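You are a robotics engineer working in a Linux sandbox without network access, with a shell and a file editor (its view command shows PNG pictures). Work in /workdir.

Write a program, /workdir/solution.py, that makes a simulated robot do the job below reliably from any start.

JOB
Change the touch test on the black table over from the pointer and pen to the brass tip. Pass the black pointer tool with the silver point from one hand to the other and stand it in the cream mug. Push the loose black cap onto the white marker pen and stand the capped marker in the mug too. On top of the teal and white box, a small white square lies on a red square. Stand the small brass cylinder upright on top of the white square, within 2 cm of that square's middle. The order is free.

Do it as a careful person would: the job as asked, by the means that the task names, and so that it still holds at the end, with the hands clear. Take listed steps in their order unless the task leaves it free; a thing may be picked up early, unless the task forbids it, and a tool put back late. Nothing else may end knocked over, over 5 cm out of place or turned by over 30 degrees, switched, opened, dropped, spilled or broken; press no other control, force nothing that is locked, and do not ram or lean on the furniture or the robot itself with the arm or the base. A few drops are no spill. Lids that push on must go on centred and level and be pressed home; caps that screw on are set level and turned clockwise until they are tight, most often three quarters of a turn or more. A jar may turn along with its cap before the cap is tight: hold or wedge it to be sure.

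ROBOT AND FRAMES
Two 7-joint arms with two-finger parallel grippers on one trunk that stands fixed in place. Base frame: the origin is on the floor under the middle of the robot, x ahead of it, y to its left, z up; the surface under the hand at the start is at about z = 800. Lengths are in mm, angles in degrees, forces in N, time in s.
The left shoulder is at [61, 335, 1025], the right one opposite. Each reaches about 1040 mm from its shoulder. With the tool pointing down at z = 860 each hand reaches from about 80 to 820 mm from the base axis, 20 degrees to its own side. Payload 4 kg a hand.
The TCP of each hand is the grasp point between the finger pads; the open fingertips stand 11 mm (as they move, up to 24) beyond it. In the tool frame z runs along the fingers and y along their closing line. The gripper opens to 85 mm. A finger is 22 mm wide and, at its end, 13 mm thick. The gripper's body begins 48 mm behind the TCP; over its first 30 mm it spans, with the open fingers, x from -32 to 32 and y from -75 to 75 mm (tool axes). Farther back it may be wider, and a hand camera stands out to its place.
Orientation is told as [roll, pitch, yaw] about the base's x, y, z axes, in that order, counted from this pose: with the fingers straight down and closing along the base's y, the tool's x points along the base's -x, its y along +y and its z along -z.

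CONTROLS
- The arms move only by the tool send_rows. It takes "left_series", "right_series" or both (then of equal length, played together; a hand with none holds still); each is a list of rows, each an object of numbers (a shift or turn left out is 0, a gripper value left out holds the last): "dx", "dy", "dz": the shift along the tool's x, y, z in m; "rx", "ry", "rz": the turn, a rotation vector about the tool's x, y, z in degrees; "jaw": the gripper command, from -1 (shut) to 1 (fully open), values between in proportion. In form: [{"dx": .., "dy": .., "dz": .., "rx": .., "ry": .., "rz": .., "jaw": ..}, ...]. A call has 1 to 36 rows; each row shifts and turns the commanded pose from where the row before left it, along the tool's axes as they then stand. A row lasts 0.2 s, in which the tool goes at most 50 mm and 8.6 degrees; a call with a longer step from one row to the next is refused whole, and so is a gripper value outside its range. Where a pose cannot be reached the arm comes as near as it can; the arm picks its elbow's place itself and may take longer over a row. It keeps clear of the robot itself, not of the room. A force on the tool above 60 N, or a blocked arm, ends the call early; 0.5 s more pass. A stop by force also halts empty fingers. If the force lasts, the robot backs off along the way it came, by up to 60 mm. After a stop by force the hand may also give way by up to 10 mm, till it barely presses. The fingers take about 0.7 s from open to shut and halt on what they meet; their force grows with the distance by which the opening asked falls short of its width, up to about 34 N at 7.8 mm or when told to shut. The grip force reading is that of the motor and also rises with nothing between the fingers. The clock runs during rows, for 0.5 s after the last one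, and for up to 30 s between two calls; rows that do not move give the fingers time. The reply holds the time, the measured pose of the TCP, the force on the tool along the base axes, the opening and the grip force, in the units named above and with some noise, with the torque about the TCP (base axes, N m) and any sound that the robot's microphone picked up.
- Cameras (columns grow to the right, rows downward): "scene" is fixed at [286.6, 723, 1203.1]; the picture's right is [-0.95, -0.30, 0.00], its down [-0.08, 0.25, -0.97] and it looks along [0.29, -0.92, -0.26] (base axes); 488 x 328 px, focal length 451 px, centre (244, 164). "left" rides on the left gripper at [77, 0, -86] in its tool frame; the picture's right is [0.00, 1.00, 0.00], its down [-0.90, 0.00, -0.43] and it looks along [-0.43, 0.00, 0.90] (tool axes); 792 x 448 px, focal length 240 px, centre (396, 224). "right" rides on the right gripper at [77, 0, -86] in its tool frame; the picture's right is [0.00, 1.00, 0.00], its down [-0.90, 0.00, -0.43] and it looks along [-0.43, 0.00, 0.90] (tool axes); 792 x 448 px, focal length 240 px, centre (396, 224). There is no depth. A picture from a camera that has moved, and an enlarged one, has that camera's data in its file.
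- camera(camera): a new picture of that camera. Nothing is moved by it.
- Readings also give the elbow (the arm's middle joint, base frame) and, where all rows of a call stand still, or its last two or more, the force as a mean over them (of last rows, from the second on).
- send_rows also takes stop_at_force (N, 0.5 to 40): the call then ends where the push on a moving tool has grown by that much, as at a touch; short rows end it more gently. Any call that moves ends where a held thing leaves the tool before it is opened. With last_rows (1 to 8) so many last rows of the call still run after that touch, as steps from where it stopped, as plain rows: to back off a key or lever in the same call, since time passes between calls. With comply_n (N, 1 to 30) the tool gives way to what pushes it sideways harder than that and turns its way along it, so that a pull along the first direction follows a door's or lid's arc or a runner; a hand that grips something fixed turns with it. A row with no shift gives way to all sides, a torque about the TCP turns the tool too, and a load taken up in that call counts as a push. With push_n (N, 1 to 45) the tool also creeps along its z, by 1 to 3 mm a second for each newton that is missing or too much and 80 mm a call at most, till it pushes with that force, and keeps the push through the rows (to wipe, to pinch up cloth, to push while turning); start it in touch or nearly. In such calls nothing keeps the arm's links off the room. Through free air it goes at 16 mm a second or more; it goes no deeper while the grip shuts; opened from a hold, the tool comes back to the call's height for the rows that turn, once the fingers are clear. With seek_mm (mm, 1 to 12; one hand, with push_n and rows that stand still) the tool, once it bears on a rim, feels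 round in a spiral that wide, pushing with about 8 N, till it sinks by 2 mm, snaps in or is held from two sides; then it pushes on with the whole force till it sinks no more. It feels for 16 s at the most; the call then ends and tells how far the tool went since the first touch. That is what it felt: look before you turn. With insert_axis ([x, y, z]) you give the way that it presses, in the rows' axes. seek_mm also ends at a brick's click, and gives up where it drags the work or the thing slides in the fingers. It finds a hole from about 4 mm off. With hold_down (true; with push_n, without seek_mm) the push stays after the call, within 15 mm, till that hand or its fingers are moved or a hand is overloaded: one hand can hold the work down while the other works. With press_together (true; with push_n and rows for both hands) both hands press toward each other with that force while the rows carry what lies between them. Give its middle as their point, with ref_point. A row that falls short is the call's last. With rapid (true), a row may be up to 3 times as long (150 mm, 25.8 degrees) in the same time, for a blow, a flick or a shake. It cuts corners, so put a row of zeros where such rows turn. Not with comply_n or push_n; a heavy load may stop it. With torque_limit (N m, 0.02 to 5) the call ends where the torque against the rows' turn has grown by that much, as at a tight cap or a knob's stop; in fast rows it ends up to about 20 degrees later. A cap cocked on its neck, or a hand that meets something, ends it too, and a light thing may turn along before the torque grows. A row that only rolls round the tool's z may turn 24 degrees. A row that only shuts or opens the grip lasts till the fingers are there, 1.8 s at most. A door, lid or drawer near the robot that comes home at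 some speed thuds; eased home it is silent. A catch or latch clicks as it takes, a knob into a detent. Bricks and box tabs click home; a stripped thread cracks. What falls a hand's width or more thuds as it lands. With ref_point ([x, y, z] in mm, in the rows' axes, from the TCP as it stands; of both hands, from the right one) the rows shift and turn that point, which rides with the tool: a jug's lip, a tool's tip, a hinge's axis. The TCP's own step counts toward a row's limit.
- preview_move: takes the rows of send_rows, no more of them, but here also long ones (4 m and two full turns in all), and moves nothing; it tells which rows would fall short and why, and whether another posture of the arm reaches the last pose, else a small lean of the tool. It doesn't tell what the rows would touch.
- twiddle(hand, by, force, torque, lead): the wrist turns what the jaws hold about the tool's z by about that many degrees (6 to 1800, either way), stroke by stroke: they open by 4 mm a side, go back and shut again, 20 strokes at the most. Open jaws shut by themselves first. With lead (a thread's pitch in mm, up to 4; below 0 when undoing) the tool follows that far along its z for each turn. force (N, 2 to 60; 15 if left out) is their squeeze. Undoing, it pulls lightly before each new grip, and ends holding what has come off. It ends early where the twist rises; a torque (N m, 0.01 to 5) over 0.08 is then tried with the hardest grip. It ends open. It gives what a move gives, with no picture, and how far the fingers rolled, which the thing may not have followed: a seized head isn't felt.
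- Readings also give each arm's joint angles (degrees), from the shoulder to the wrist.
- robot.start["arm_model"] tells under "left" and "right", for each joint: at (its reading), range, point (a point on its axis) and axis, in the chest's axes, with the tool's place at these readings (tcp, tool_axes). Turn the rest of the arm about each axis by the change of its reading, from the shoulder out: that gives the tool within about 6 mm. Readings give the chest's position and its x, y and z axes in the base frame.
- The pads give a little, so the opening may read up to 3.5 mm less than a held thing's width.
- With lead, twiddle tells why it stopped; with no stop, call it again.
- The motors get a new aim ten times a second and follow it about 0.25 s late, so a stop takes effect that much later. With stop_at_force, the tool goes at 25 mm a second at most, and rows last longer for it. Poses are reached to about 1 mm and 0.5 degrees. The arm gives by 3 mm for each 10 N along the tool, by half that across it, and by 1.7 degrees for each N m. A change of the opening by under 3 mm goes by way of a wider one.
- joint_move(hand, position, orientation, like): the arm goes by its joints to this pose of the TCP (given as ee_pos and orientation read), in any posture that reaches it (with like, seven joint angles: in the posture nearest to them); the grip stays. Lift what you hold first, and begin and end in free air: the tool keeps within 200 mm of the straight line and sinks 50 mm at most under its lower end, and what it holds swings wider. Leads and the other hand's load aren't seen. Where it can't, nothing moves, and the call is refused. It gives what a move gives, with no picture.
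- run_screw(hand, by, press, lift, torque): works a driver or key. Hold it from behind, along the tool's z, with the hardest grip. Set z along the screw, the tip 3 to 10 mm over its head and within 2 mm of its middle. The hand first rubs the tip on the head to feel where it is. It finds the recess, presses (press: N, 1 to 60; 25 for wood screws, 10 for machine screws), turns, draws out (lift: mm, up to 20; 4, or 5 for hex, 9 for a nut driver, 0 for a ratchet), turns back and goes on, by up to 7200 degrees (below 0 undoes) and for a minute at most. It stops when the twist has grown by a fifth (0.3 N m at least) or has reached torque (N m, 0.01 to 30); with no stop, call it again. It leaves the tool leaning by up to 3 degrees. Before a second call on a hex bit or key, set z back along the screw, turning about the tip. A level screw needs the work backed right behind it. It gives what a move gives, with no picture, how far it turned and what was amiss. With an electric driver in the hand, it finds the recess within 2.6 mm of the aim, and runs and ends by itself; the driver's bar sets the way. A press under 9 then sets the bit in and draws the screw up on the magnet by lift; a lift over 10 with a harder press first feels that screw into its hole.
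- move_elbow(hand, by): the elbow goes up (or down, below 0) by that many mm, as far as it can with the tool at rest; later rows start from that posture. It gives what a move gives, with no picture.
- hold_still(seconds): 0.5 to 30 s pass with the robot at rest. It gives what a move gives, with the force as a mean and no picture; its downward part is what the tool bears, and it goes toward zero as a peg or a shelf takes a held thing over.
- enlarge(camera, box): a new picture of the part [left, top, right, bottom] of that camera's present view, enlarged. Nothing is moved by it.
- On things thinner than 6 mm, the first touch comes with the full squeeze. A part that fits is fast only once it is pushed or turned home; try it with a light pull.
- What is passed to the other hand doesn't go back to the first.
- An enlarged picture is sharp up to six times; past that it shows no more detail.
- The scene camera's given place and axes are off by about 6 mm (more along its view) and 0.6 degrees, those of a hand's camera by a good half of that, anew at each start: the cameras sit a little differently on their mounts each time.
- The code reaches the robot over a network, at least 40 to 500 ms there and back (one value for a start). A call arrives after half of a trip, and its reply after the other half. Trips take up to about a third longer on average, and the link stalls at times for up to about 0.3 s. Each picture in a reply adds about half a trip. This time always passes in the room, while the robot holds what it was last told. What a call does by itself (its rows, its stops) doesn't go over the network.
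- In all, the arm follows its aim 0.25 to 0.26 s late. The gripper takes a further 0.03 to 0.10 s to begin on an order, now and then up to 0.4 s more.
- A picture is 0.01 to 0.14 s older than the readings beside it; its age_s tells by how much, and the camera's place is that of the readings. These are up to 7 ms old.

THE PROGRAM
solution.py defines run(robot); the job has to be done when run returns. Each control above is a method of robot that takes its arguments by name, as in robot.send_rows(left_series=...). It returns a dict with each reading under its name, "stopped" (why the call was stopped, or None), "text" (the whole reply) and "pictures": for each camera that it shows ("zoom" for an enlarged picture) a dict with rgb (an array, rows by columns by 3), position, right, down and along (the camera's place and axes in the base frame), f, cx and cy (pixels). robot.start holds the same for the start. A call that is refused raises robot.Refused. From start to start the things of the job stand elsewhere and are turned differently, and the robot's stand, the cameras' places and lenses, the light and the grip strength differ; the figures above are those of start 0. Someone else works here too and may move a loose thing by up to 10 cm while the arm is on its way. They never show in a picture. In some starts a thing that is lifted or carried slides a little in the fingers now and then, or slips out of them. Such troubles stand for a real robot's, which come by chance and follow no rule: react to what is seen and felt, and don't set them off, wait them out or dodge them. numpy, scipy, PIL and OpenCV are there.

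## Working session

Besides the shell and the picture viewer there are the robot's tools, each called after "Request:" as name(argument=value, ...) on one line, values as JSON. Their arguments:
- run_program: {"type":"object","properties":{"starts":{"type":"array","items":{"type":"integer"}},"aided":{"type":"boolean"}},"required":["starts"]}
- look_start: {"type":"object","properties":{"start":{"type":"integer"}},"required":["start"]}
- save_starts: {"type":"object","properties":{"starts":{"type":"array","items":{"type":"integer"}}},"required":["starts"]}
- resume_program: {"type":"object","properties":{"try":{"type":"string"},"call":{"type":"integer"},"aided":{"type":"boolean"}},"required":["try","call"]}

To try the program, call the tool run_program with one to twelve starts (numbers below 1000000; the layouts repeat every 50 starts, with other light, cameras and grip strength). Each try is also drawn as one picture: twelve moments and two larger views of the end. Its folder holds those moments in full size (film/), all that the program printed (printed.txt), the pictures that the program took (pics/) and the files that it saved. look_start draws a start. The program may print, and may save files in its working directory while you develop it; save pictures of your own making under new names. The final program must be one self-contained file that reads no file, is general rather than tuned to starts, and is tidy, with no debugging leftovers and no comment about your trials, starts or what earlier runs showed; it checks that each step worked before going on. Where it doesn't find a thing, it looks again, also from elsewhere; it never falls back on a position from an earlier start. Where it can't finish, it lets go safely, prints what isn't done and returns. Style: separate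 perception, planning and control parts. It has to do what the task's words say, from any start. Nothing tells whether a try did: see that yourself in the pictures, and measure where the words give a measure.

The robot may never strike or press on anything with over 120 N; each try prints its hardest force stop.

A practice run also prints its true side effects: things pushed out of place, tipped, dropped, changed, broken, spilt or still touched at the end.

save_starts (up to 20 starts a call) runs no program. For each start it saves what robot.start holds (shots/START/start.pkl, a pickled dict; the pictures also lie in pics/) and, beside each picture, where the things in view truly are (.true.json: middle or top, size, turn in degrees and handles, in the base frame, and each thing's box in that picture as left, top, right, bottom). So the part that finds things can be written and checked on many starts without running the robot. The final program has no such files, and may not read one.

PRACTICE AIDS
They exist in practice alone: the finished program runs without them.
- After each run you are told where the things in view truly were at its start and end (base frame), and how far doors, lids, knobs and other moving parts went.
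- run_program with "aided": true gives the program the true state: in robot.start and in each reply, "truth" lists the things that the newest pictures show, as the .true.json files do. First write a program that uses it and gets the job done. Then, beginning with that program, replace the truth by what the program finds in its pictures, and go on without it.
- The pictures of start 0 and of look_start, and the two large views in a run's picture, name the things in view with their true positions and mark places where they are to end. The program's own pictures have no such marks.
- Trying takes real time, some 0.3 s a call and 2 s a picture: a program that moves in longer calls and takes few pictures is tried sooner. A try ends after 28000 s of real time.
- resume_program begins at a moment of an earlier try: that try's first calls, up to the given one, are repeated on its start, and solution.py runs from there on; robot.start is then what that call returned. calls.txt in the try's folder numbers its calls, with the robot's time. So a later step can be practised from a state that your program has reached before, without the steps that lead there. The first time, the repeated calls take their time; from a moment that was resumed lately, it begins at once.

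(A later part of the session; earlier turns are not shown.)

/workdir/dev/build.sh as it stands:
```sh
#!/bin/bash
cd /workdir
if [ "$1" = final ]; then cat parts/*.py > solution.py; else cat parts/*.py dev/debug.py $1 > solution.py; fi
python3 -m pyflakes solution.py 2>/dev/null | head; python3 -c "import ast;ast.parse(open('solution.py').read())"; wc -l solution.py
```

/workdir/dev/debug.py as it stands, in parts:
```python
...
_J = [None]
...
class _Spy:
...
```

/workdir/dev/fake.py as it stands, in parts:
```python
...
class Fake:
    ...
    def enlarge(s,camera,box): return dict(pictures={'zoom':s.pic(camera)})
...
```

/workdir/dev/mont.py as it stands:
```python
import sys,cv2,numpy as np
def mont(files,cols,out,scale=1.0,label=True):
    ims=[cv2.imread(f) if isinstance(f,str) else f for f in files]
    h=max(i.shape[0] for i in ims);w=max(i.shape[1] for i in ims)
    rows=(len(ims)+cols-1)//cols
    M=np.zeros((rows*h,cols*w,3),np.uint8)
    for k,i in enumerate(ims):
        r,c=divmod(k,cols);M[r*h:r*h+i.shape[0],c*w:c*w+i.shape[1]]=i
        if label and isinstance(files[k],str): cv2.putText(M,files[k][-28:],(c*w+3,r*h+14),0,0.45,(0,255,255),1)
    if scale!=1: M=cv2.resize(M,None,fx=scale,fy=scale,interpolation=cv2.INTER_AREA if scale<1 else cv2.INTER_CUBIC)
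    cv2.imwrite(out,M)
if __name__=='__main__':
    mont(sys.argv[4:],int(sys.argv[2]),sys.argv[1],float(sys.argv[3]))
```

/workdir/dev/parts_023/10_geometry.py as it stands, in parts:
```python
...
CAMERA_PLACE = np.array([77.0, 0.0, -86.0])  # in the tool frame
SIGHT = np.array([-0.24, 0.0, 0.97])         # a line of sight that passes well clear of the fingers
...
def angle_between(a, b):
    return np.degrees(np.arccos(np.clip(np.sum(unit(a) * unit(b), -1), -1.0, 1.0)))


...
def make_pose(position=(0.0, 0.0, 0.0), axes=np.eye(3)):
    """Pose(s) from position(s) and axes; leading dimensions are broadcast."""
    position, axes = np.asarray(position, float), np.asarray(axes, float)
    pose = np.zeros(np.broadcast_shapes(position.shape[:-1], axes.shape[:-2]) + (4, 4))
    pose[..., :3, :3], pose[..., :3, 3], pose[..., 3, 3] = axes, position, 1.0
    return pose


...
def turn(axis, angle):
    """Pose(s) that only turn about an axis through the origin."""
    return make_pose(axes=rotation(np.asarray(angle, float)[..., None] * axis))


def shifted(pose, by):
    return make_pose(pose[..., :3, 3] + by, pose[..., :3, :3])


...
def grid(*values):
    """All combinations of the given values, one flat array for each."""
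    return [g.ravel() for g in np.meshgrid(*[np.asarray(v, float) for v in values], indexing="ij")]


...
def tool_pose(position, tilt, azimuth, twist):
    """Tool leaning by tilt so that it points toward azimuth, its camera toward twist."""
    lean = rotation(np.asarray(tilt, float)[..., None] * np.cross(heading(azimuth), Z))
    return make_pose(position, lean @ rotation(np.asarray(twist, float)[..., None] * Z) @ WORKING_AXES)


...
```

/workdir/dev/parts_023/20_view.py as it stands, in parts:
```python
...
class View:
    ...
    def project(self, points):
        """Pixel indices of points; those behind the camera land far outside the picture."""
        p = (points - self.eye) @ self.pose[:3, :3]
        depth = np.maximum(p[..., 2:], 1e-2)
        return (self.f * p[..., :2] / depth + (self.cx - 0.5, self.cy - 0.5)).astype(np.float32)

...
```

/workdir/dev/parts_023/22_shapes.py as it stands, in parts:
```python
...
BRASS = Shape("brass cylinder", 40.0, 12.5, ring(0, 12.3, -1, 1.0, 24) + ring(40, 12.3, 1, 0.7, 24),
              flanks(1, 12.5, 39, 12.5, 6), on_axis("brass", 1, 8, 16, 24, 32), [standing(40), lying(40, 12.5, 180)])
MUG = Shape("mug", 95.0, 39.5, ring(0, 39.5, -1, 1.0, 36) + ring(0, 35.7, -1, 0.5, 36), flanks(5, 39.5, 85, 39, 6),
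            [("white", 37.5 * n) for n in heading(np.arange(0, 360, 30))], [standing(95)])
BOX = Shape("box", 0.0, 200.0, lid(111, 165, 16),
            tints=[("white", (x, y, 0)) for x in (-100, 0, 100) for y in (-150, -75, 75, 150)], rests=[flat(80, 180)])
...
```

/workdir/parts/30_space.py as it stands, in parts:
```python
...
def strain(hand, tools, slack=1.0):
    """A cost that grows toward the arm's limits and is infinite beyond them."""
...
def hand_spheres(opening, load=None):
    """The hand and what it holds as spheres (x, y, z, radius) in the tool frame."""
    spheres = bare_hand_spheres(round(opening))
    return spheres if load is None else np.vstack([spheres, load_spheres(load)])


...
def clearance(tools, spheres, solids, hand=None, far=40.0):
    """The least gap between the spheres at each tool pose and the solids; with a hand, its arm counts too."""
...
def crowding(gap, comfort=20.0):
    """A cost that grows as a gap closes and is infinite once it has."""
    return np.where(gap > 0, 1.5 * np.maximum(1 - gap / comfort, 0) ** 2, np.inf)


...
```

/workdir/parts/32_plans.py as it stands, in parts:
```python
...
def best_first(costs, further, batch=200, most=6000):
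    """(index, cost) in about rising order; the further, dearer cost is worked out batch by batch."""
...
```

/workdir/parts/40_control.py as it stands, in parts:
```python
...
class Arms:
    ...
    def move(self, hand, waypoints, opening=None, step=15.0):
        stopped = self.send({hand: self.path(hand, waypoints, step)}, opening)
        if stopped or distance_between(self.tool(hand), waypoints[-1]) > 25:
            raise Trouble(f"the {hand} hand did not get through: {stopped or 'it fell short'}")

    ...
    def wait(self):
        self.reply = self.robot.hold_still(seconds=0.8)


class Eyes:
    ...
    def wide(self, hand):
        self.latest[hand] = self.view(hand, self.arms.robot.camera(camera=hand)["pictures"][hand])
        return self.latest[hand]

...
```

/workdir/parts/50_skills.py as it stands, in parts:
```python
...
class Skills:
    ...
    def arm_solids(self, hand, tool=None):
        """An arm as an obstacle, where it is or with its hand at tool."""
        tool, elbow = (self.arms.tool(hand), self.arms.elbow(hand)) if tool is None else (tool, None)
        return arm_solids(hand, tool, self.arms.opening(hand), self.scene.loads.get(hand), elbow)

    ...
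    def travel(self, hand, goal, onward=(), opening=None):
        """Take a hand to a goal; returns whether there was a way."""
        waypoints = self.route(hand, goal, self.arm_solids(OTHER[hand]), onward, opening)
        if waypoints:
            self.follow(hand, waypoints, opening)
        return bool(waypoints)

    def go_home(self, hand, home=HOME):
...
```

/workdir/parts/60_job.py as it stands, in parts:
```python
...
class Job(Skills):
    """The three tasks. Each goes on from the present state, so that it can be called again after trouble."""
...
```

```bash
cd /workdir; ls runs/026_start29/pics | grep png | tr '\n' ' ' | cut -c1-1200; sed -n 95,125p runs/026_start29/calls.txt | cut -c1-100; cat parts/24_fit.py
```

```text
000_left.png 000_right.png 000_scene.png 002_left.png 003_right.png 007_left.png 008_right.png 011_left.png 012_right.png 013_zoom.png 021_right.png 022_zoom.png 027_right.png 035_left.png 036_right.png 037_zoom.png 038_zoom.png 059_right.png 060_zoom.png 066_left.png 067_zoom.png 068_zoom.png 074_left.png 081_left.png 082_right.png 083_zoom.png 084_zoom.png 085_zoom.png 086_zoom.png 093_right.png 101_right.png 102_zoom.png 105_right.png 106_zoom.png 112_left.png 113_zoom.png 126_right.png 127_zoom.png 134_right.png 140_right.png 144_right.png 145_zoom.png 149_right.png 155_right.png 156_zoom.png 157_zoom.png 160_right.png 161_zoom.png 166_right.png 174_left.png 176_right.png 177_zoom.png 178_zoom.png 179_zoom.png 180_zoom.png 208_left.png 209_right.png 210_zoom.png 211_zoom.png 212_zoom.png 213_zoom.png 219_right.png 227_right.png 228_zoom.png 231_right.png 232_zoom.png 236_right.png 237_zoom.png 249_left.png 250_right.png 251_zoom.png 252_zoom.png 253_zoom.png 254_zoom.png 264_left.png 265_zoom.png 
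95 180.5 s send_rows
96 181.5 s send_rows
97 184.3 s send_rows
98 185.3 s send_rows
99 186.8 s send_rows
100 188.4 s send_rows
101 189.0 s preview_move
102 192.2 s send_rows
103 192.6 s preview_move
104 195.8 s send_rows
105 195.9 s camera
106 196.0 s enlarge
107 198.4 s send_rows
108 199.4 s send_rows
109 202.4 s send_rows
110 203.4 s send_rows
111 204.8 s send_rows
112 204.9 s camera
113 206.7 s send_rows
114 208.1 s hold_still
115 209.3 s send_rows
116 209.8 s preview_move
117 211.2 s send_rows
118 211.3 s camera
119 213.4 s preview_move
120 214.6 s send_rows
121 214.7 s camera
122 214.9 s enlarge
123 217.3 s send_rows
124 220.3 s send_rows
125 221.9 s send_rows
# --- fitting shapes to pictures --------------------------------------------------------

def edge_field(rgb, sharp):
    """Edge direction (as cosine and sine of twice its angle) times a saturating strength; sharp leaves out soft shading."""
    image = blur(np.sqrt(rgb.astype(np.float32) + 15), 0.8)
    image -= sharp * blur(image, 3.0)
    grey = image.mean(-1, keepdims=True)
    image = np.concatenate([grey, 0.35 * (image - grey)], -1)
    gx, gy = cv2.Sobel(image, cv2.CV_32F, 1, 0) / 8, cv2.Sobel(image, cv2.CV_32F, 0, 1) / 8
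    xx, yy, xy = (gx * gx).sum(-1), (gy * gy).sum(-1), (gx * gy).sum(-1)
    strength = np.sqrt(xx + yy) + 1e-6
    usual = np.median(strength[rgb.any(-1)]) if rgb.any() else 0.0
    floor = 0.7 * blur(strength, 4.0) + 1.2 * usual + 0.005
    return np.stack([xx - yy, 2 * xy], -1) / (strength * (strength + floor))[..., None]


def doubled(du, dv):
    """Cosine and sine of twice the angle of the normal to the direction (du, dv)."""
    return np.stack([dv * dv - du * du, -2 * du * dv], -1) / (du * du + dv * dv + 1e-12)[..., None]


def tint_of(name, rgb):
    return TINTS[name](*np.moveaxis(rgb.astype(np.float32), -1, 0))


def view_score(shape, poses, view, grain, tinted=True, sharp=False, evenly=False):
    """How well one view shows the shape at each pose, from 0 to about 1.

    With sharp, soft shading does not count; with evenly, one half of the outline does not make up for the other.
    """
    eyes = apply(inverse(poses), [view.eye])
    own, tangents, weights = shape.outline(eyes[:, 0])
    weights = weights * np.linalg.norm(np.cross(tangents, unit(own - eyes)), axis=-1)
    points = apply(poses, own)
    pixels = view.project(points)
    steps = view.project(points + 0.5 * tangents @ np.swapaxes(poses[:, :3, :3], 1, 2)) - pixels
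    level = int(np.clip(np.round(np.log2(grain / view.pixel_size(points[:, 0].mean(0)))), 0, 4))
    fits = np.sum(sample(view.edges(level, sharp), pixels / 2 ** level) * doubled(steps[..., 0], steps[..., 1]), -1)
    shown = weights * view.shows(points)

    def mean_fit(part):
        return np.sum(part * shown * fits, -1) / np.maximum(np.sum(part * shown, -1), 0.6 * np.sum(part * weights, -1) + 1e-6)

    score = mean_fit(1.0)
    if evenly:
        across = np.cross(eyes, Z)
        halves = [np.sum((own - shape.length / 2 * Z) * way, -1) > 0 for way in (across, np.cross(eyes, across))]
        score = 0.4 * score + 0.6 * np.min([mean_fit(part) for half in halves for part in (half, ~half)], 0)
    for name, spots in shape.tints.items() if tinted else ():
        spots = apply(poses, spots)
        clear = view.shows(spots)
        match = np.sum(clear * tint_of(name, sample(view.rgb, view.project(spots))), -1)
        score = score * (0.3 + 0.7 * (match + 0.1) / (clear.sum(-1) + 0.1))
    return score


def view_scores(shape, poses, views, grain, holder=None, **options):
    """Scores by view and pose; with a holder the poses are meant in that hand's tool frame."""
    parts = np.array_split(poses, 1 + len(poses) * len(shape.points) // 40000)
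    return np.array([np.concatenate([view_score(shape, view.hands[holder][0] @ part if holder else part, view, grain, **options)
                                     for part in parts]) for view in views])


def by_better_views(shape, views, **options):
    """A scorer of poses that passes over the worse half of many views, in which the thing may be hidden."""
    def score(poses, grain):
        scores = np.sort(view_scores(shape, poses, views, grain, **options), 0)
        return scores[-max(2, (len(views) + 1) // 2):].mean(0)
    return score


def by_all_views(shape, views, **options):
    """A scorer of poses for which a chance likeness in one view counts for little."""
    def score(poses, grain):
        scores = view_scores(shape, poses, views, grain, **options)
        return (scores.mean(0) + scores.min(0)) / 2
    return score


def refine(scorer, pose, pivot, motions, reach, finest, count=3, pull=0.0):
    """The best (pose, score) within reach of a pose, searched from coarse to fine.

    Each row of motions is a shift and a turn about the pivot for one mm of one freedom. The first
    grid has count steps each way; pull is the score that is given up for straying as far as the reach.
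    """
    motions = np.array(motions, float)
    centres = np.zeros((1, len(motions)))
    step = reach / count
    while True:
        offsets = np.stack(grid(*[np.arange(-count, count + 1.0) * step] * len(motions)), -1)
        trials = np.unique((centres[:, None] + offsets).reshape(-1, len(motions)).round(3), axis=0)
        poses = shifted(turned_about(pose, pivot, trials @ motions[:, 3:]), trials @ motions[:, :3])
        scores = scorer(poses, max(0.6 * step, finest))
        order = np.argsort(pull * np.linalg.norm(trials, axis=1) / reach - scores)
        if step <= finest:
            return poses[order[0]], float(scores[order[0]])
        centres, step, count = trials[order[:4]], step / 2, 1


def shift_along(axis):
    return [*axis, 0, 0, 0]


def turn_about(axis, lever):
    return [0, 0, 0, *np.degrees(axis / lever)]


def best_fit(fits):
    return max(fits, key=lambda fit: fit[1], default=(None, 0.0))


def views_of(shape, pose, views, most=6):
    """The views that show a thing best."""
    points = apply(pose, shape.points)
    shares = [view.shows(points).mean() for view in views]
    showing = [view for view, share in zip(views, shares) if share > max(0.4, 0.65 * max(shares))]
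    return sorted(showing, key=lambda view: view.pixel_size(points[0]))[:most]


def fit_resting(shape, pose, views, reach=6.0, finest=0.5):
    """Refine the pose of a thing that rests on a level support."""
    views = views_of(shape, pose, views)
    if not views:
        return pose, 0.0
    motions = [shift_along(X), shift_along(Y)]
    if shape.length == 0 or abs(pose[2, 2]) < 0.9:
        motions.append(turn_about(Z, max(shape.length / 2, shape.radius)))
    faint = shape is CAP    # it is as dark as the table, and its highlights mislead a coarse search
    scorer = by_better_views(shape, views, sharp=faint, evenly=faint)
    return refine(scorer, pose, shape.middle(pose), motions, reach, finest, int(np.ceil(reach)) if faint else 3)


def fit_held(shape, grip, views, holder):
    """Refine the pose of a thing in a tool frame; between the pads it can slide and swivel, and little else."""
    lever = max(0.4 * shape.length, 35.0)
    free = [shift_along(X), shift_along(Z), turn_about(Y, lever)]
    slight = [shift_along(Y), turn_about(np.cross(Y, grip[:3, 2]), lever)]
    scorer = by_better_views(shape, views, tinted=False, sharp=True, holder=holder)
    starts = [grip] + [refine(scorer, grip, 15 * Z, free, reach, 1.5, pull=0.002 * reach)[0] for reach in (6.0, 12.0, 24.0)]
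    fits = [refine(scorer, start, 15 * Z, free + slight, 1.0, 0.5, 1) for start in starts]
    return max(fits, key=lambda fit: fit[1] - 0.002 * distance_between(fit[0], grip))


def slide_along(shape, pose, view, least):
    """How far along its own axis a thing lies from a pose; zero unless the view clearly shows otherwise."""
    slides = np.arange(-100.0, 101.0)
    poses = np.concatenate([shifted(pose, by * pose[:3, 1]) @ make_pose(np.outer(slides, Z)) for by in (-1, 0, 1)])
    scores = view_scores(shape, poses, [view], 0.7)[0].reshape(3, -1).max(0) - 0.06 * ramp(np.abs(slides), 0, 15)
    return slides[scores.argmax()] if scores.max() > least - 0.06 else 0.0


def disc(centre, radius, step):
    x, y = grid(*[np.arange(-(radius // step), radius // step + 1) * step] * 2)
    return (centre + np.outer(x, X) + np.outer(y, Y))[np.hypot(x, y) <= radius]


def fit_in_mug(shape, mug, views, front_down):
    """The best (pose, score) of a thing that stands on the mug's floor; its upper end is looked for first."""
    feet, crossings = disc(along(mug, MUG_DEPTH), MUG_BORE - 3, 10), disc(mug[:3, 3], MUG_BORE - shape.radius + 1, 1.5)
    down = unit(feet[:, None] - crossings)
    poses = make_pose(feet[:, None] - shape.length * down, rotation(swing(down)) @ WORKING_AXES).reshape(-1, 4, 4)
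    poses = np.concatenate([poses @ turn(Z, roll) for roll in ((0, 22, 45, 68) if shape is POINTER else (0,))])
    poses, top = (poses, 0.0) if front_down else (poses @ shape.reversal, shape.length)
    upper_end = by_all_views(shape.part(top - 26, top + 26), views, tinted=False)
    poses = poses[np.argsort(-upper_end(poses, 1.0))[:300]]
    whole, fits = by_all_views(shape, views), []
    for pose in poses[np.argsort(-whole(poses, 1.0))[:4]]:
        motions = [shift_along(X), shift_along(Y), turn_about(X, 50), turn_about(Y, 50), turn_about(pose[:3, 2], 8)]
        fits.append(refine(whole, pose, along(pose, top), motions, 2.0, 0.5, 1))
    return best_fit(fits)


def propose(shape, rest, views, area, support, count):
    """Likely poses of a resting thing, by matching its top view to level maps of the views."""
    step = 1.0 if shape is CAP and rest.period else 2.0
    count = round(count * 2 / step)
    margin = max(shape.length / 2 if rest.period else 0, shape.radius) + 3 * step
    half = int(margin / step)
    points = level_grid(np.add(area, np.array([-1, 1, -1, 1]) * half * step), support + rest.level, step)
    maps, cover = 0.0, 0.0
    for view in views:
        shrink = int(np.clip(np.log2(step / view.pixel_size(points.mean((0, 1)))), 0, 2))
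        rgb = sample(blur(view.rgb, 0.5 * 2 ** shrink), view.project(points))
        seen = cv2.erode(view.shows(points).astype(np.float32), np.ones((3, 3), np.uint8))[..., None]
        maps = maps + seen * np.dstack([edge_field(rgb, step < 2)] + [tint_of(name, rgb) for name in shape.tints])
        cover = cover + seen
    size = [fft.next_fast_len(n, real=True) for n in points.shape[:2]]
    spectra = fft.rfft2(np.moveaxis(blur((maps / (cover + 0.5)).astype(np.float32), 0.6), -1, 0), size)

    def respond(channel, spots, weights):
        kernel = np.zeros((2 * half + 1, 2 * half + 1), np.float32)
        np.add.at(kernel, tuple(half - np.round(spots[:, :2] / step).astype(int).T), weights)
        return fft.irfft2(spectra[channel] * fft.rfft2(kernel, size), size)[2 * half:len(points), 2 * half:len(points[0])]

    spots, tangents, weights = (a[0] for a in shape.outline(apply(inverse(rest.pose), [1000 * Z])))
    yaws = np.arange(0, rest.period, np.degrees(3 * step / margin)) if rest.period else [0.0]
    responses = []
    for yaw in yaws:
        pose = turn(Z, yaw) @ rest.pose
        direction = tangents @ pose[:3, :3].T
        wanted = doubled(direction[:, 1], direction[:, 0]) * (weights / weights.sum())[:, None]
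        response = sum(respond(k, apply(pose, spots), wanted[:, k]) for k in (0, 1))
        for k, tinted in enumerate(shape.tints.values()):
            response = response * (0.1 + respond(2 + k, apply(pose, tinted), 1 / len(tinted)))
        responses.append(response)
    best, best_yaw = np.max(responses, 0).astype(np.float32), np.argmax(responses, 0)
    poses = []
    for _ in range(count):
        i, j = np.unravel_index(best.argmax(), best.shape)
        place = points[i + half, j + half] - rest.level * Z
        poses.append(make_pose(place) @ turn(Z, yaws[best_yaw[i, j]]) @ rest.pose)
        cv2.circle(best, (int(j), int(i)), int(max(12, shape.length / 5) / step), -1.0, -1)
    return poses


def search(shape, views, area, support=TABLE_Z, count=8):
    """Candidates (pose, score) for a thing that rests in any of its ways within an area."""
    return [fit_resting(shape, pose, views, finest=1.0)
            for rest in shape.rests for pose in propose(shape, rest, views, area, support, count)]


def around(point, reach):
    return point[0] - reach, point[0] + reach, point[1] - reach, point[1] + reach


def way_round(shape, pose, before):
    """The likelier pose of a thing whose ends look alike: it keeps its direction or topples away from its foot."""
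    if before is None:
        return pose
    ahead = along(before, 200) - shape.middle(pose)
    return pose if pose[:3, 2] @ ahead > 0 else pose @ shape.reversal


def shows_mouth(cap, view):
    """Whether the cap's front end is a dark hollow within a lighter rim."""
    def brightness(*radii):
        spots = np.vstack([radius * heading(np.arange(0, 360, 15)) for radius in radii]) + CAP.length * Z
        return np.median(sample(view.rgb, view.project(apply(cap, spots))).mean(-1))

    return brightness(1.5, 3.0, 4.5) < 0.7 * brightness(7.3, 7.9)


def handle_bearing(mug, views):
    """The direction in which the mug's handle stands out."""
    bearings = np.arange(0, 360, 5.0)
    arch = [(52, 78), (62, 75), (69, 66), (72, 52), (66, 36)]
    foot = along(mug, MUG.length)
    points = np.stack([foot + r * heading(bearings) + z * Z for r, z in arch], 1)
    votes, cover = 0.0, 1.0
    for view in views:
        seen = view.shows(points)
        votes = votes + np.sum(seen * (1 - tint_of("white", sample(view.rgb, view.project(points)))), -1)
        cover = cover + seen.sum(-1)
    darkness = (votes + 0.5) / cover
    return bearings[np.argmin(darkness + 0.5 * (np.roll(darkness, 1) + np.roll(darkness, -1)))]
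```

```bash
cd /workdir/runs/026_start29/pics; python3 ../../../dev/mont.py ../../../dev/m1.png 2 0.8 126_right.png 134_right.png 140_right.png 149_right.png; cd ../..; python3 ../dev/mont.py ../dev/m2.png 2 1 026_start28/pics/268_zoom.png 026_start27/pics/212_zoom.png 026_start29/pics/265_zoom.png 026_start25/pics/$(ls 026_start25/pics | grep zoom.png | tail -1)
```

```text
(no output)
```

View /workdir/dev/m1.png

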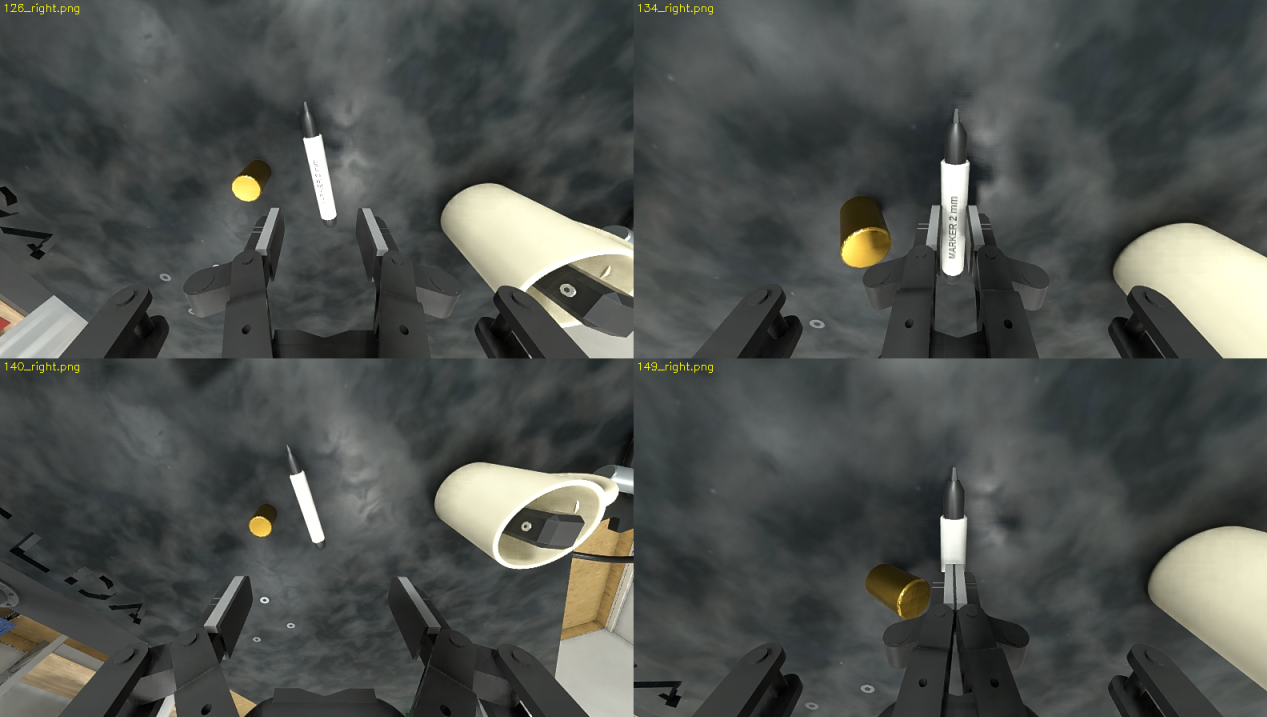

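View /workdir/dev/m2.png

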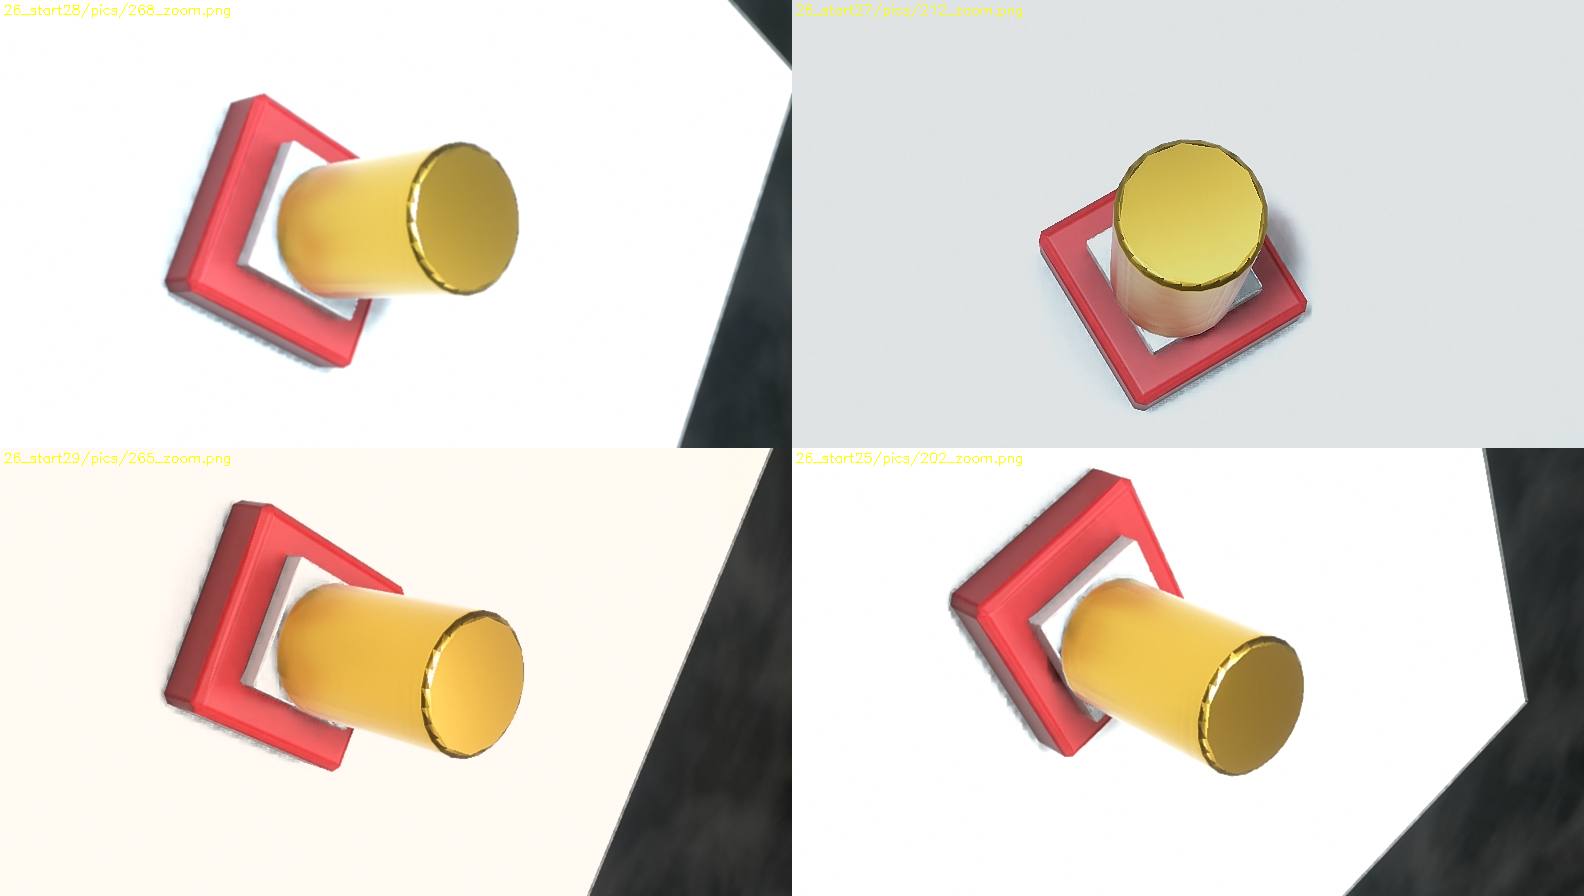

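```bash
cd /workdir; cat dev/s_lean.py | head -30; cat > dev/s_ends.py <<'E'

def run(robot):
    job = _J[0] = Job(_Spy(robot))
    top = np.array([691., 239., 937.]) if robot.start['time_s'] > 350 else np.array([638., 241., 937.])
    for k,(tilt, az, tw, d) in enumerate([(14, 0, 0, 135), (14, -60, -60, 135), (45, 0, 0, 140), (60, -20, -20, 150)]):
        T = tool_pose(np.zeros(3), tilt, az, tw)
        sight = T[:3, :3] @ SIGHT
        T = shifted(T, top - (d + 15) * sight - T[:3, :3] @ CAMERA_PLACE)
        job.arms.move('left', [shifted(T, 50 * Z), T], 85)
        job.arms.wait()
        w = job.eyes.wide('left')
        u, v = w.project((top - (k > 1) * 15 * Z)[None])[0]
        robot.enlarge(camera='left', box=[int(u - 66), int(v - 37), int(u + 66), int(v + 38)])
        job.arms.move('left', [shifted(T, 50 * Z)], 85)
E
dev/build.sh dev/s_ends.py; tail -2 runs/026_start28/calls.txt runs/026_start27/calls.txt
```

```text
def _do(self):
    self.take_stock()
    for want, ch in ((20, grasps(BRASS, (8,), (10,), (8, 10))), (20, grasps(BRASS, (20,), (20,), (20, 20))), (10, grasps(BRASS, (12,), (40,), (12, 40))), (20, grasps(BRASS, (12,), (50,), (12, 40)))):
      try:
        def plans():
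            for p in pick_plans(self.scene, 'left', self.arms.tool('left'), BRASS, ch):
                if abs(abs(np.degrees(np.arcsin(p.tool[2, 1]))) - want) < 3: yield p
        hand = self.pick(BRASS, plans)
        self.eyes.wide(hand); t = _T['brass test cylinder']
        _log('LEAN', want, self.arms.opening(hand), t['centre'], t['tilt'], BRASS.middle(self.held_pose(hand)), angle_between(-Z, self.held_pose(hand)[:3, 2]))
        self.set_aside(hand)
      except Trouble as e: _log('T', e)
    self.go_home('left'); self.go_home('right')
Job.do = _do
2357 solution.pytail: option used in invalid context -- 2
```

Request:
resume_program(try="026_start28", call=237)

```text
start 28: the program crashed; ended at 385 s after 6 calls; force stops 0; side effects: brass pin tipped; lamp swivel was changed; lamp head was changed; lamp head is still touched; picture: runs/027_start28/film.png
truly, at the start (base frame, mm): black pointer tool middle [902.0, -16.0, 811.0], turned -170.0 degrees; mug middle [789.0, -231.0, 847.0], turned -172.0 degrees; white marker pen middle [622.0, -86.0, 808.0], turned -2.0 degrees; brass test cylinder middle [517.0, -19.0, 820.0], turned 96.0 degrees; white square middle [690.0, 240.0, 894.0], turned 0.0 degrees; black marker cap middle [499.0, -130.0, 821.0], turned 0.0 degrees; red test square middle [690.0, 240.0, 886.0], turned 0.0 degrees; lamp head middle [698.0, 335.0, 1375.0], turned to 0.0 degrees (shut -25.0, open 25.0); teal and white box middle [703.0, 267.0, 840.0], turned -1.0 degrees
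truly, at the end (base frame, mm): black pointer tool middle [798.0, -221.0, 863.0], turned -37.0 degrees; mug middle [789.0, -231.0, 847.0], turned -172.0 degrees; white marker pen middle [796.0, -248.0, 871.0], turned 39.0 degrees; brass test cylinder middle [600.0, 102.0, 820.0], turned -117.0 degrees; white square middle [696.0, 244.0, 894.0], turned 0.0 degrees; red test square middle [696.0, 245.0, 886.0], turned 0.0 degrees; teal and white box middle [712.0, 276.0, 840.0], turned -2.0 degrees; lamp swivel foot middle [708.0, 478.0, 890.0], turned to 21.2 degrees (shut -60.0, open 60.0); camera lead middle [917.0, 267.0, 989.0]; lamp push switch middle [733.0, 350.0, 1410.0], slid to -0.0 (shut 0.0, open 4.0); lamp head middle [728.0, 368.0, 1321.0], turned to 14.3 degrees (shut -25.0, open 25.0); lower lamp arm middle [607.0, 553.0, 1069.0], turned to -8.0 degrees (shut -20.0, open 20.0)
truly, parts that move: lamp head turns from -25 (shut) to 25 (open) degrees: 0 at the start, 0 to 14.3 on the way, 14.3 at the end; lamp swivel foot turns from -60 (shut) to 60 (open) degrees: 0 at the start, 0 to 21.2 on the way, 21.2 at the end; lower lamp arm turns from -20 (shut) to 20 (open) degrees: 0 at the start, -8 to 0 on the way, -8 at the end; upper lamp arm turns from -25 (shut) to 25 (open) degrees: 0 at the start, 0 to 8.9 on the way, 8.9 at the end; lamp push switch slides from 0 (shut) to 4 (open) mm: -0 at the start, -0 to -0 on the way, -0 at the end
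Traceback (most recent call last):
  File "solution.py", line 2352, in run
    job.arms.move('left', [shifted(T, 50 * Z), T], 85)
    ~~~~~~~~~~~~~^^^^^^^^^^^^^^^^^^^^^^^^^^^^^^^^^^^^^
  File "solution.py", line 1410, in move
    raise Trouble(f"the {hand} hand did not get through: {stopped or 'it fell short'}")
<run_path>.Trouble: the left hand did not get through: stopped in row 15 (left hand): the arm was blocked (forearm on something outside); the commanded pose is now the measured one
```

Request:
resume_program(try="026_start27", call=185)

```text
start 27: the program crashed; ended at 318 s after 6 calls; force stops 0; side effects: none; picture: runs/028_start27/film.png
truly, at the start (base frame, mm): black pointer tool middle [826.0, 69.0, 811.0], turned -114.0 degrees; mug middle [675.0, -118.0, 847.0], turned 122.0 degrees; white marker pen middle [572.0, -86.0, 808.0], turned -2.0 degrees; brass test cylinder middle [775.0, -122.0, 820.0], turned 143.0 degrees; white square middle [640.0, 240.0, 894.0], turned 0.0 degrees; black marker cap middle [449.0, -130.0, 821.0], turned 0.0 degrees; lamp head middle [648.0, 335.0, 1375.0], turned to 0.0 degrees (shut -25.0, open 25.0); red test square middle [640.0, 240.0, 886.0], turned 0.0 degrees
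truly, at the end (base frame, mm): black pointer tool middle [671.0, -123.0, 865.0], turned -20.0 degrees; mug middle [675.0, -118.0, 847.0], turned 122.0 degrees; white marker pen middle [697.0, -116.0, 871.0], turned 46.0 degrees; brass test cylinder middle [638.0, 241.0, 917.0], turned 171.0 degrees; white square middle [640.0, 241.0, 894.0], turned 0.0 degrees; red test square middle [640.0, 240.0, 886.0], turned 0.0 degrees; teal and white box middle [653.0, 267.0, 840.0], turned -1.0 degrees; camera lead middle [859.0, 272.0, 1016.0]; lamp swivel foot middle [658.0, 478.0, 890.0], turned to 19.2 degrees (shut -60.0, open 60.0); black marker cap middle [695.0, -102.0, 926.0], turned 10.0 degrees; lower lamp arm middle [562.0, 554.0, 1071.0], turned to -6.8 degrees (shut -20.0, open 20.0); lamp head middle [671.0, 370.0, 1356.0], turned to 5.8 degrees (shut -25.0, open 25.0); upper lamp arm middle [546.0, 569.0, 1225.0], turned to 4.4 degrees (shut -25.0, open 25.0)
truly, parts that move: lamp head turns from -25 (shut) to 25 (open) degrees: 0 at the start, 0 to 5.8 on the way, 5.8 at the end; lamp swivel foot turns from -60 (shut) to 60 (open) degrees: 0 at the start, 0 to 19.2 on the way, 19.2 at the end; lower lamp arm turns from -20 (shut) to 20 (open) degrees: 0 at the start, -6.8 to 0 on the way, -6.8 at the end; upper lamp arm turns from -25 (shut) to 25 (open) degrees: 0 at the start, 0 to 4.4 on the way, 4.4 at the end
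Traceback (most recent call last):
  File "solution.py", line 2352, in run
    job.arms.move('left', [shifted(T, 50 * Z), T], 85)
    ~~~~~~~~~~~~~^^^^^^^^^^^^^^^^^^^^^^^^^^^^^^^^^^^^^
  File "solution.py", line 1410, in move
    raise Trouble(f"the {hand} hand did not get through: {stopped or 'it fell short'}")
<run_path>.Trouble: the left hand did not get through: stopped in row 13 (left hand): the arm was blocked (forearm on something outside); the commanded pose is now the measured one
```

```bash
cd /workdir; cat > dev/s_ends.py <<'E'

def run(robot):
    job = _J[0] = Job(_Spy(robot))
    late = robot.start['time_s'] > 350
    top = np.array([691., 239., 937.]) if late else np.array([638., 241., 937.])
    sc = job.scene
    sc.poses[BOX] = make_pose((703 if late else 653, 267, 880)) @ turn(Z, -1)
    sc.poses[BRASS] = make_pose(top - 40 * Z) @ BRASS.rests[0].pose
    sc.poses[MUG] = make_pose((789, -231, 800) if late else (675, -118, 800)) @ MUG.rests[0].pose
    hand = 'left'
    for k, (lo, hi) in enumerate([(0, 12), (18, 28), (40, 55), (60, 75)]):
        tilt, azimuth, twist, d = grid(np.arange(5, 90, 5), np.arange(-180, 180, 15), np.arange(-90, 91, 15), (150, 170))
        T = tool_pose(np.zeros(3), tilt, azimuth, twist); s = T[:, :3, :3] @ SIGHT
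        T = shifted(T, top - d[:, None] * s - T[:, :3, :3] @ CAMERA_PLACE)
        a = angle_between(-Z, s)
        c = strain(hand, T) + d / 100 + np.where((a >= lo) & (a <= hi), 0, np.inf)
        solids = sc.solids() + job.arm_solids('right')
        for i, cost in best_first(c, lambda ii: crowding(clearance(T[ii], hand_spheres(85), solids, hand) - 5, 30)):
            if job.travel(hand, T[i], opening=85): break
        job.arms.wait()
        w = job.eyes.wide('left')
        u, v = w.project((top - (k > 1) * 15 * Z)[None])[0]
        robot.enlarge(camera='left', box=[int(u - 66), int(v - 37), int(u + 66), int(v + 38)])
    job.go_home(hand)
E
dev/build.sh dev/s_ends.py
```

```text
2367 solution.py
```

Request:
resume_program(try="026_start28", call=237)

```text
start 28: the program ran to its end; ended at 404 s after 22 calls; force stops 0; side effects: brass pin tipped; picture: runs/029_start28/film.png
truly, at the start (base frame, mm): black pointer tool middle [902.0, -16.0, 811.0], turned -170.0 degrees; mug middle [789.0, -231.0, 847.0], turned -172.0 degrees; white marker pen middle [622.0, -86.0, 808.0], turned -2.0 degrees; brass test cylinder middle [517.0, -19.0, 820.0], turned 96.0 degrees; white square middle [690.0, 240.0, 894.0], turned 0.0 degrees; black marker cap middle [499.0, -130.0, 821.0], turned 0.0 degrees; red test square middle [690.0, 240.0, 886.0], turned 0.0 degrees; lamp head middle [698.0, 335.0, 1375.0], turned to 0.0 degrees (shut -25.0, open 25.0); teal and white box middle [703.0, 267.0, 840.0], turned -1.0 degrees
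truly, at the end (base frame, mm): black pointer tool middle [798.0, -221.0, 863.0], turned -37.0 degrees; mug middle [789.0, -231.0, 847.0], turned -172.0 degrees; white marker pen middle [796.0, -248.0, 871.0], turned 39.0 degrees; brass test cylinder middle [600.0, 102.0, 820.0], turned -117.0 degrees; white square middle [696.0, 244.0, 894.0], turned 0.0 degrees; red test square middle [696.0, 245.0, 886.0], turned 0.0 degrees; lamp head middle [698.0, 335.0, 1375.0], turned to 0.1 degrees (shut -25.0, open 25.0); teal and white box middle [712.0, 276.0, 840.0], turned -2.0 degrees; lamp push switch middle [688.0, 338.0, 1465.0], slid to -0.0 (shut 0.0, open 4.0); lamp swivel foot middle [708.0, 478.0, 890.0], turned to 0.0 degrees (shut -60.0, open 60.0); lower lamp arm middle [648.0, 563.0, 1084.0], turned to 0.0 degrees (shut -20.0, open 20.0); camera lead middle [878.0, 239.0, 1027.0]; upper lamp arm middle [643.0, 569.0, 1245.0], turned to 0.1 degrees (shut -25.0, open 25.0)
truly, parts that move: lamp head turns from -25 (shut) to 25 (open) degrees: 0 at the start, 0 to 0.1 on the way, 0.1 at the end; lamp push switch slides from 0 (shut) to 4 (open) mm: -0 at the start, -0 to -0 on the way, -0 at the end; lamp swivel foot turns from -60 (shut) to 60 (open) degrees: 0 at the start, 0 to 0 on the way, 0 at the end; lower lamp arm turns from -20 (shut) to 20 (open) degrees: 0 at the start, 0 to 0 on the way, 0 at the end; upper lamp arm turns from -25 (shut) to 25 (open) degrees: 0.1 at the start, 0.1 to 0.1 on the way, 0.1 at the end
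```

Request:
resume_program(try="026_start27", call=185)

```text
start 27: the program ran to its end; ended at 329 s after 22 calls; force stops 0; side effects: none; picture: runs/030_start27/film.png
truly, at the start (base frame, mm): black pointer tool middle [826.0, 69.0, 811.0], turned -114.0 degrees; mug middle [675.0, -118.0, 847.0], turned 122.0 degrees; white marker pen middle [572.0, -86.0, 808.0], turned -2.0 degrees; brass test cylinder middle [775.0, -122.0, 820.0], turned 143.0 degrees; white square middle [640.0, 240.0, 894.0], turned 0.0 degrees; black marker cap middle [449.0, -130.0, 821.0], turned 0.0 degrees; lamp head middle [648.0, 335.0, 1375.0], turned to 0.0 degrees (shut -25.0, open 25.0); red test square middle [640.0, 240.0, 886.0], turned 0.0 degrees
truly, at the end (base frame, mm): black pointer tool middle [671.0, -123.0, 865.0], turned -20.0 degrees; mug middle [675.0, -118.0, 847.0], turned 122.0 degrees; white marker pen middle [697.0, -116.0, 871.0], turned 46.0 degrees; brass test cylinder middle [638.0, 241.0, 917.0], turned 171.0 degrees; white square middle [640.0, 241.0, 894.0], turned 0.0 degrees; red test square middle [640.0, 240.0, 886.0], turned 0.0 degrees; teal and white box middle [653.0, 267.0, 840.0], turned -1.0 degrees; lamp swivel foot middle [658.0, 478.0, 890.0], turned to 0.0 degrees (shut -60.0, open 60.0); black marker cap middle [695.0, -102.0, 926.0], turned 10.0 degrees; lower lamp arm middle [598.0, 563.0, 1084.0], turned to 0.0 degrees (shut -20.0, open 20.0); camera lead middle [828.0, 239.0, 1028.0]; upper lamp arm middle [593.0, 569.0, 1245.0], turned to 0.0 degrees (shut -25.0, open 25.0)
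truly, parts that move: lamp head turns from -25 (shut) to 25 (open) degrees: 0 at the start, 0 to 0 on the way, 0 at the end; lamp swivel foot turns from -60 (shut) to 60 (open) degrees: 0 at the start, 0 to 0 on the way, 0 at the end; lower lamp arm turns from -20 (shut) to 20 (open) degrees: 0 at the start, 0 to 0 on the way, 0 at the end; upper lamp arm turns from -25 (shut) to 25 (open) degrees: 0 at the start, 0 to 0 on the way, 0 at the end
```

```bash
cd /workdir; sed -i 's/\[691., 239., 937.\]/[600., 102., 840.]/; s/make_pose((703 if late else 653, 267, 880))/make_pose((712, 276, 880) if late else (653, 267, 880))/' dev/s_ends.py; dev/build.sh dev/s_ends.py
```

```text
2367 solution.py
```

Request:
resume_program(try="026_start28", call=237)

```text
start 28: the program ran to its end; ended at 398 s after 22 calls; force stops 0; side effects: brass pin tipped; picture: runs/031_start28/film.png
truly, at the start (base frame, mm): black pointer tool middle [902.0, -16.0, 811.0], turned -170.0 degrees; mug middle [789.0, -231.0, 847.0], turned -172.0 degrees; white marker pen middle [622.0, -86.0, 808.0], turned -2.0 degrees; brass test cylinder middle [517.0, -19.0, 820.0], turned 96.0 degrees; white square middle [690.0, 240.0, 894.0], turned 0.0 degrees; black marker cap middle [499.0, -130.0, 821.0], turned 0.0 degrees; red test square middle [690.0, 240.0, 886.0], turned 0.0 degrees; lamp head middle [698.0, 335.0, 1375.0], turned to 0.0 degrees (shut -25.0, open 25.0); teal and white box middle [703.0, 267.0, 840.0], turned -1.0 degrees
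truly, at the end (base frame, mm): black pointer tool middle [798.0, -221.0, 863.0], turned -37.0 degrees; mug middle [789.0, -231.0, 847.0], turned -172.0 degrees; white marker pen middle [796.0, -248.0, 871.0], turned 39.0 degrees; brass test cylinder middle [600.0, 102.0, 820.0], turned -117.0 degrees; white square middle [696.0, 244.0, 894.0], turned 0.0 degrees; red test square middle [696.0, 245.0, 886.0], turned 0.0 degrees; lamp head middle [698.0, 335.0, 1375.0], turned to 0.1 degrees (shut -25.0, open 25.0); teal and white box middle [712.0, 276.0, 840.0], turned -2.0 degrees; lamp push switch middle [688.0, 338.0, 1465.0], slid to -0.0 (shut 0.0, open 4.0); lamp swivel foot middle [708.0, 478.0, 890.0], turned to 0.0 degrees (shut -60.0, open 60.0); lower lamp arm middle [648.0, 563.0, 1084.0], turned to 0.0 degrees (shut -20.0, open 20.0); camera lead middle [878.0, 239.0, 1027.0]; upper lamp arm middle [643.0, 569.0, 1245.0], turned to 0.1 degrees (shut -25.0, open 25.0)
truly, parts that move: lamp head turns from -25 (shut) to 25 (open) degrees: 0 at the start, 0 to 0.1 on the way, 0.1 at the end; lamp push switch slides from 0 (shut) to 4 (open) mm: -0 at the start, -0 to -0 on the way, -0 at the end; lamp swivel foot turns from -60 (shut) to 60 (open) degrees: 0 at the start, 0 to 0 on the way, 0 at the end; lower lamp arm turns from -20 (shut) to 20 (open) degrees: 0 at the start, 0 to 0 on the way, 0 at the end; upper lamp arm turns from -25 (shut) to 25 (open) degrees: 0.1 at the start, 0.1 to 0.1 on the way, 0.1 at the end
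```

```bash
cd /workdir/runs; python3 ../dev/mont.py ../dev/m1.png 2 1 $(ls 030_start27/pics/*zoom.png | head -3 | sed -n '1p') $(ls 031_start28/pics/*zoom.png | sed -n '1p') $(ls 030_start27/pics/*zoom.png | sed -n '3p') $(ls 031_start28/pics/*zoom.png | sed -n '3p')
```

```text
(no output)
```

View /workdir/dev/m1.png

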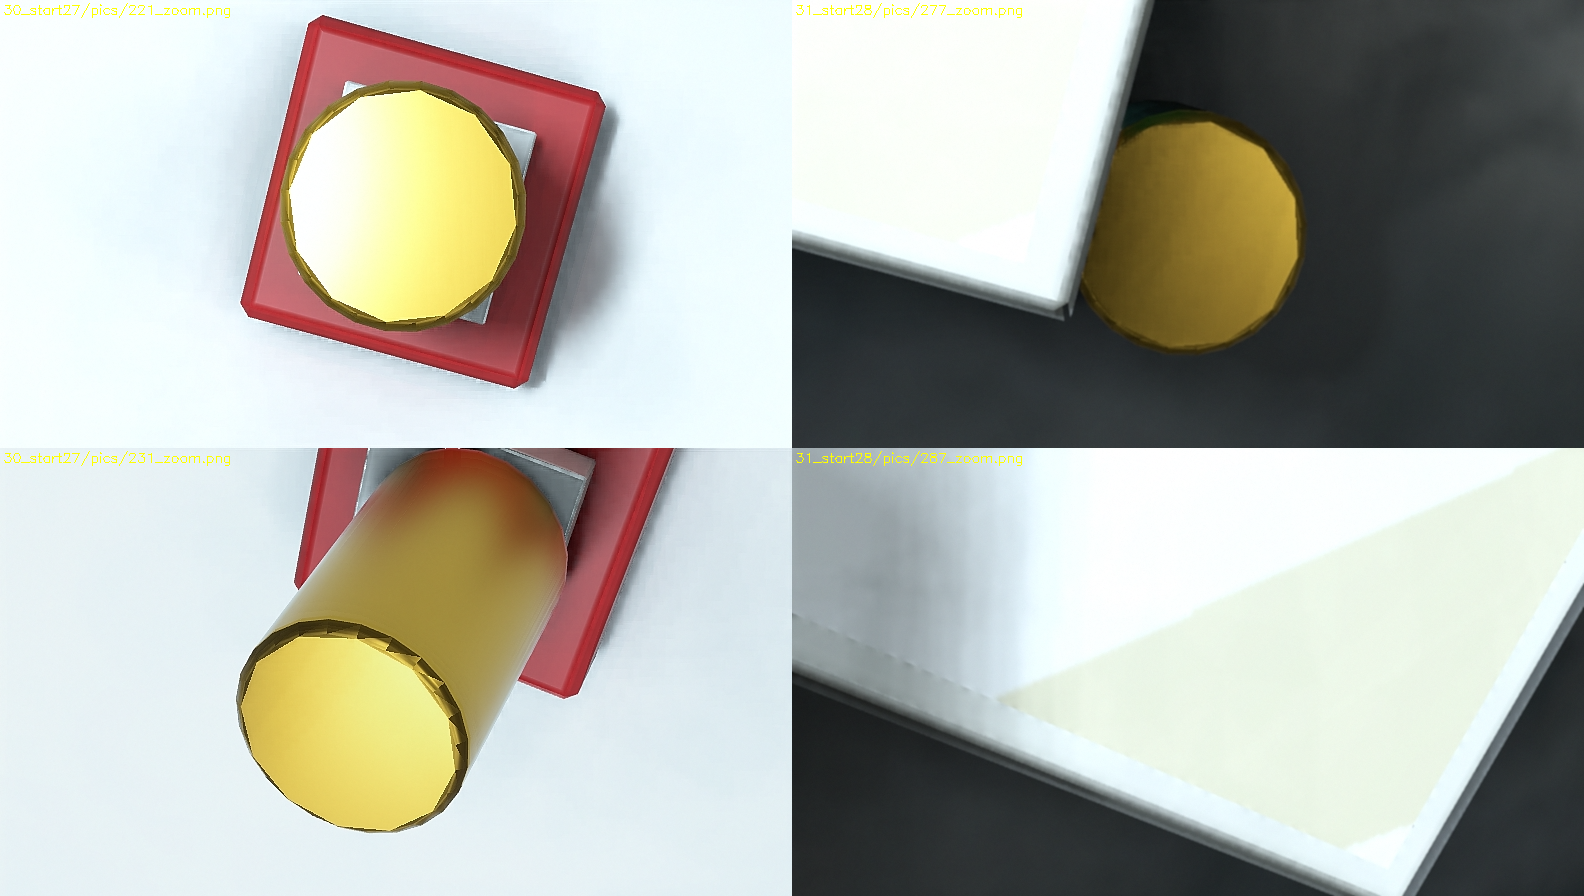

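```bash
cd /workdir/runs; for d in 0{1,2}*; do [ -f $d/log.txt ] || continue; n=$(grep -c 'left the tool\|slipped' $d/log.txt); if [ $n -gt 0 ]; then echo -n "$d: "; grep -h 'pick \|TROUBLE.*\(left the tool\|slipped\)\|hand_on' $d/log.txt | sed 's/.*\] //; s/TROUBLE.*row \([0-9]*\).*/DROP\1/; s/TROUBLE.*slipped.*/SLIP/; s/pick //; s/ cylinder//; s/hand_on.*/>/' | tr '\n' ' '; echo; fi; done; ls | sed 's/.*start//' | sort -n | uniq | tr '\n' ' '; ls | wc -l
```

```text
011_start10: pointer DROP5 pointer DROP10 pointer > cap marker > brass 
012_start12: pointer DROP9 pointer > cap marker DROP12 marker > brass SLIP brass 
016_start0: pointer DROP26 pointer SLIP pointer > cap marker SLIP marker brass cap marker > capped marker 
016_start6: pointer > cap marker > brass DROP5 brass brass 
019_start6: pointer TROUBLE in the fingers did not close properly on the pointer pointer pointer SLIP cap DROP1 cap marker 
020_start0: pointer > cap marker SLIP marker > capped marker brass 
020_start6: pointer > cap marker DROP7 marker > brass DROP10 brass DROP7 brass brass brass brass brass brass brass brass brass 
021_start17: pointer > cap marker > brass DROP11 brass 
023_start22: pointer SLIP pointer > cap marker > brass 
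023_start23: pointer > cap SLIP cap marker DROP4 brass cap cap TROUBLE in the cap does not stay in one place cap TROUBLE in the cap does not stay in one place 
024_start23: pointer SLIP pointer > cap marker > capped marker brass 
024_start25: pointer > cap marker > capped marker capped marker capped marker capped marker SLIP capped marker capped marker capped marker capped marker brass capped marker SLIP capped marker capped marker capped marker capped marker capped marker capped marker capped marker capped marker capped marker SLIP capped marker capped marker capped marker capped marker capped marker capped marker capped marker capped marker SLIP capped marker capped marker capped marker capped marker capped marker capped marker capped marker capped marker capped marker capped marker capped marker capped marker capped marker capped marker SLIP capped marker capped marker capped marker capped marker capped marker capped marker capped marker capped marker 
026_start28: pointer pointer > cap marker > brass DROP10 brass DROP7 brass 
026_start29: pointer > DROP10 pointer cap marker SLIP marker TROUBLE in the fingers did not close properly on the marker marker > brass 
0 1 2 3 4 5 6 7 8 9 10 11 12 13 14 15 16 17 18 19 20 21 22 23 24 25 26 27 28 29 53 82
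```

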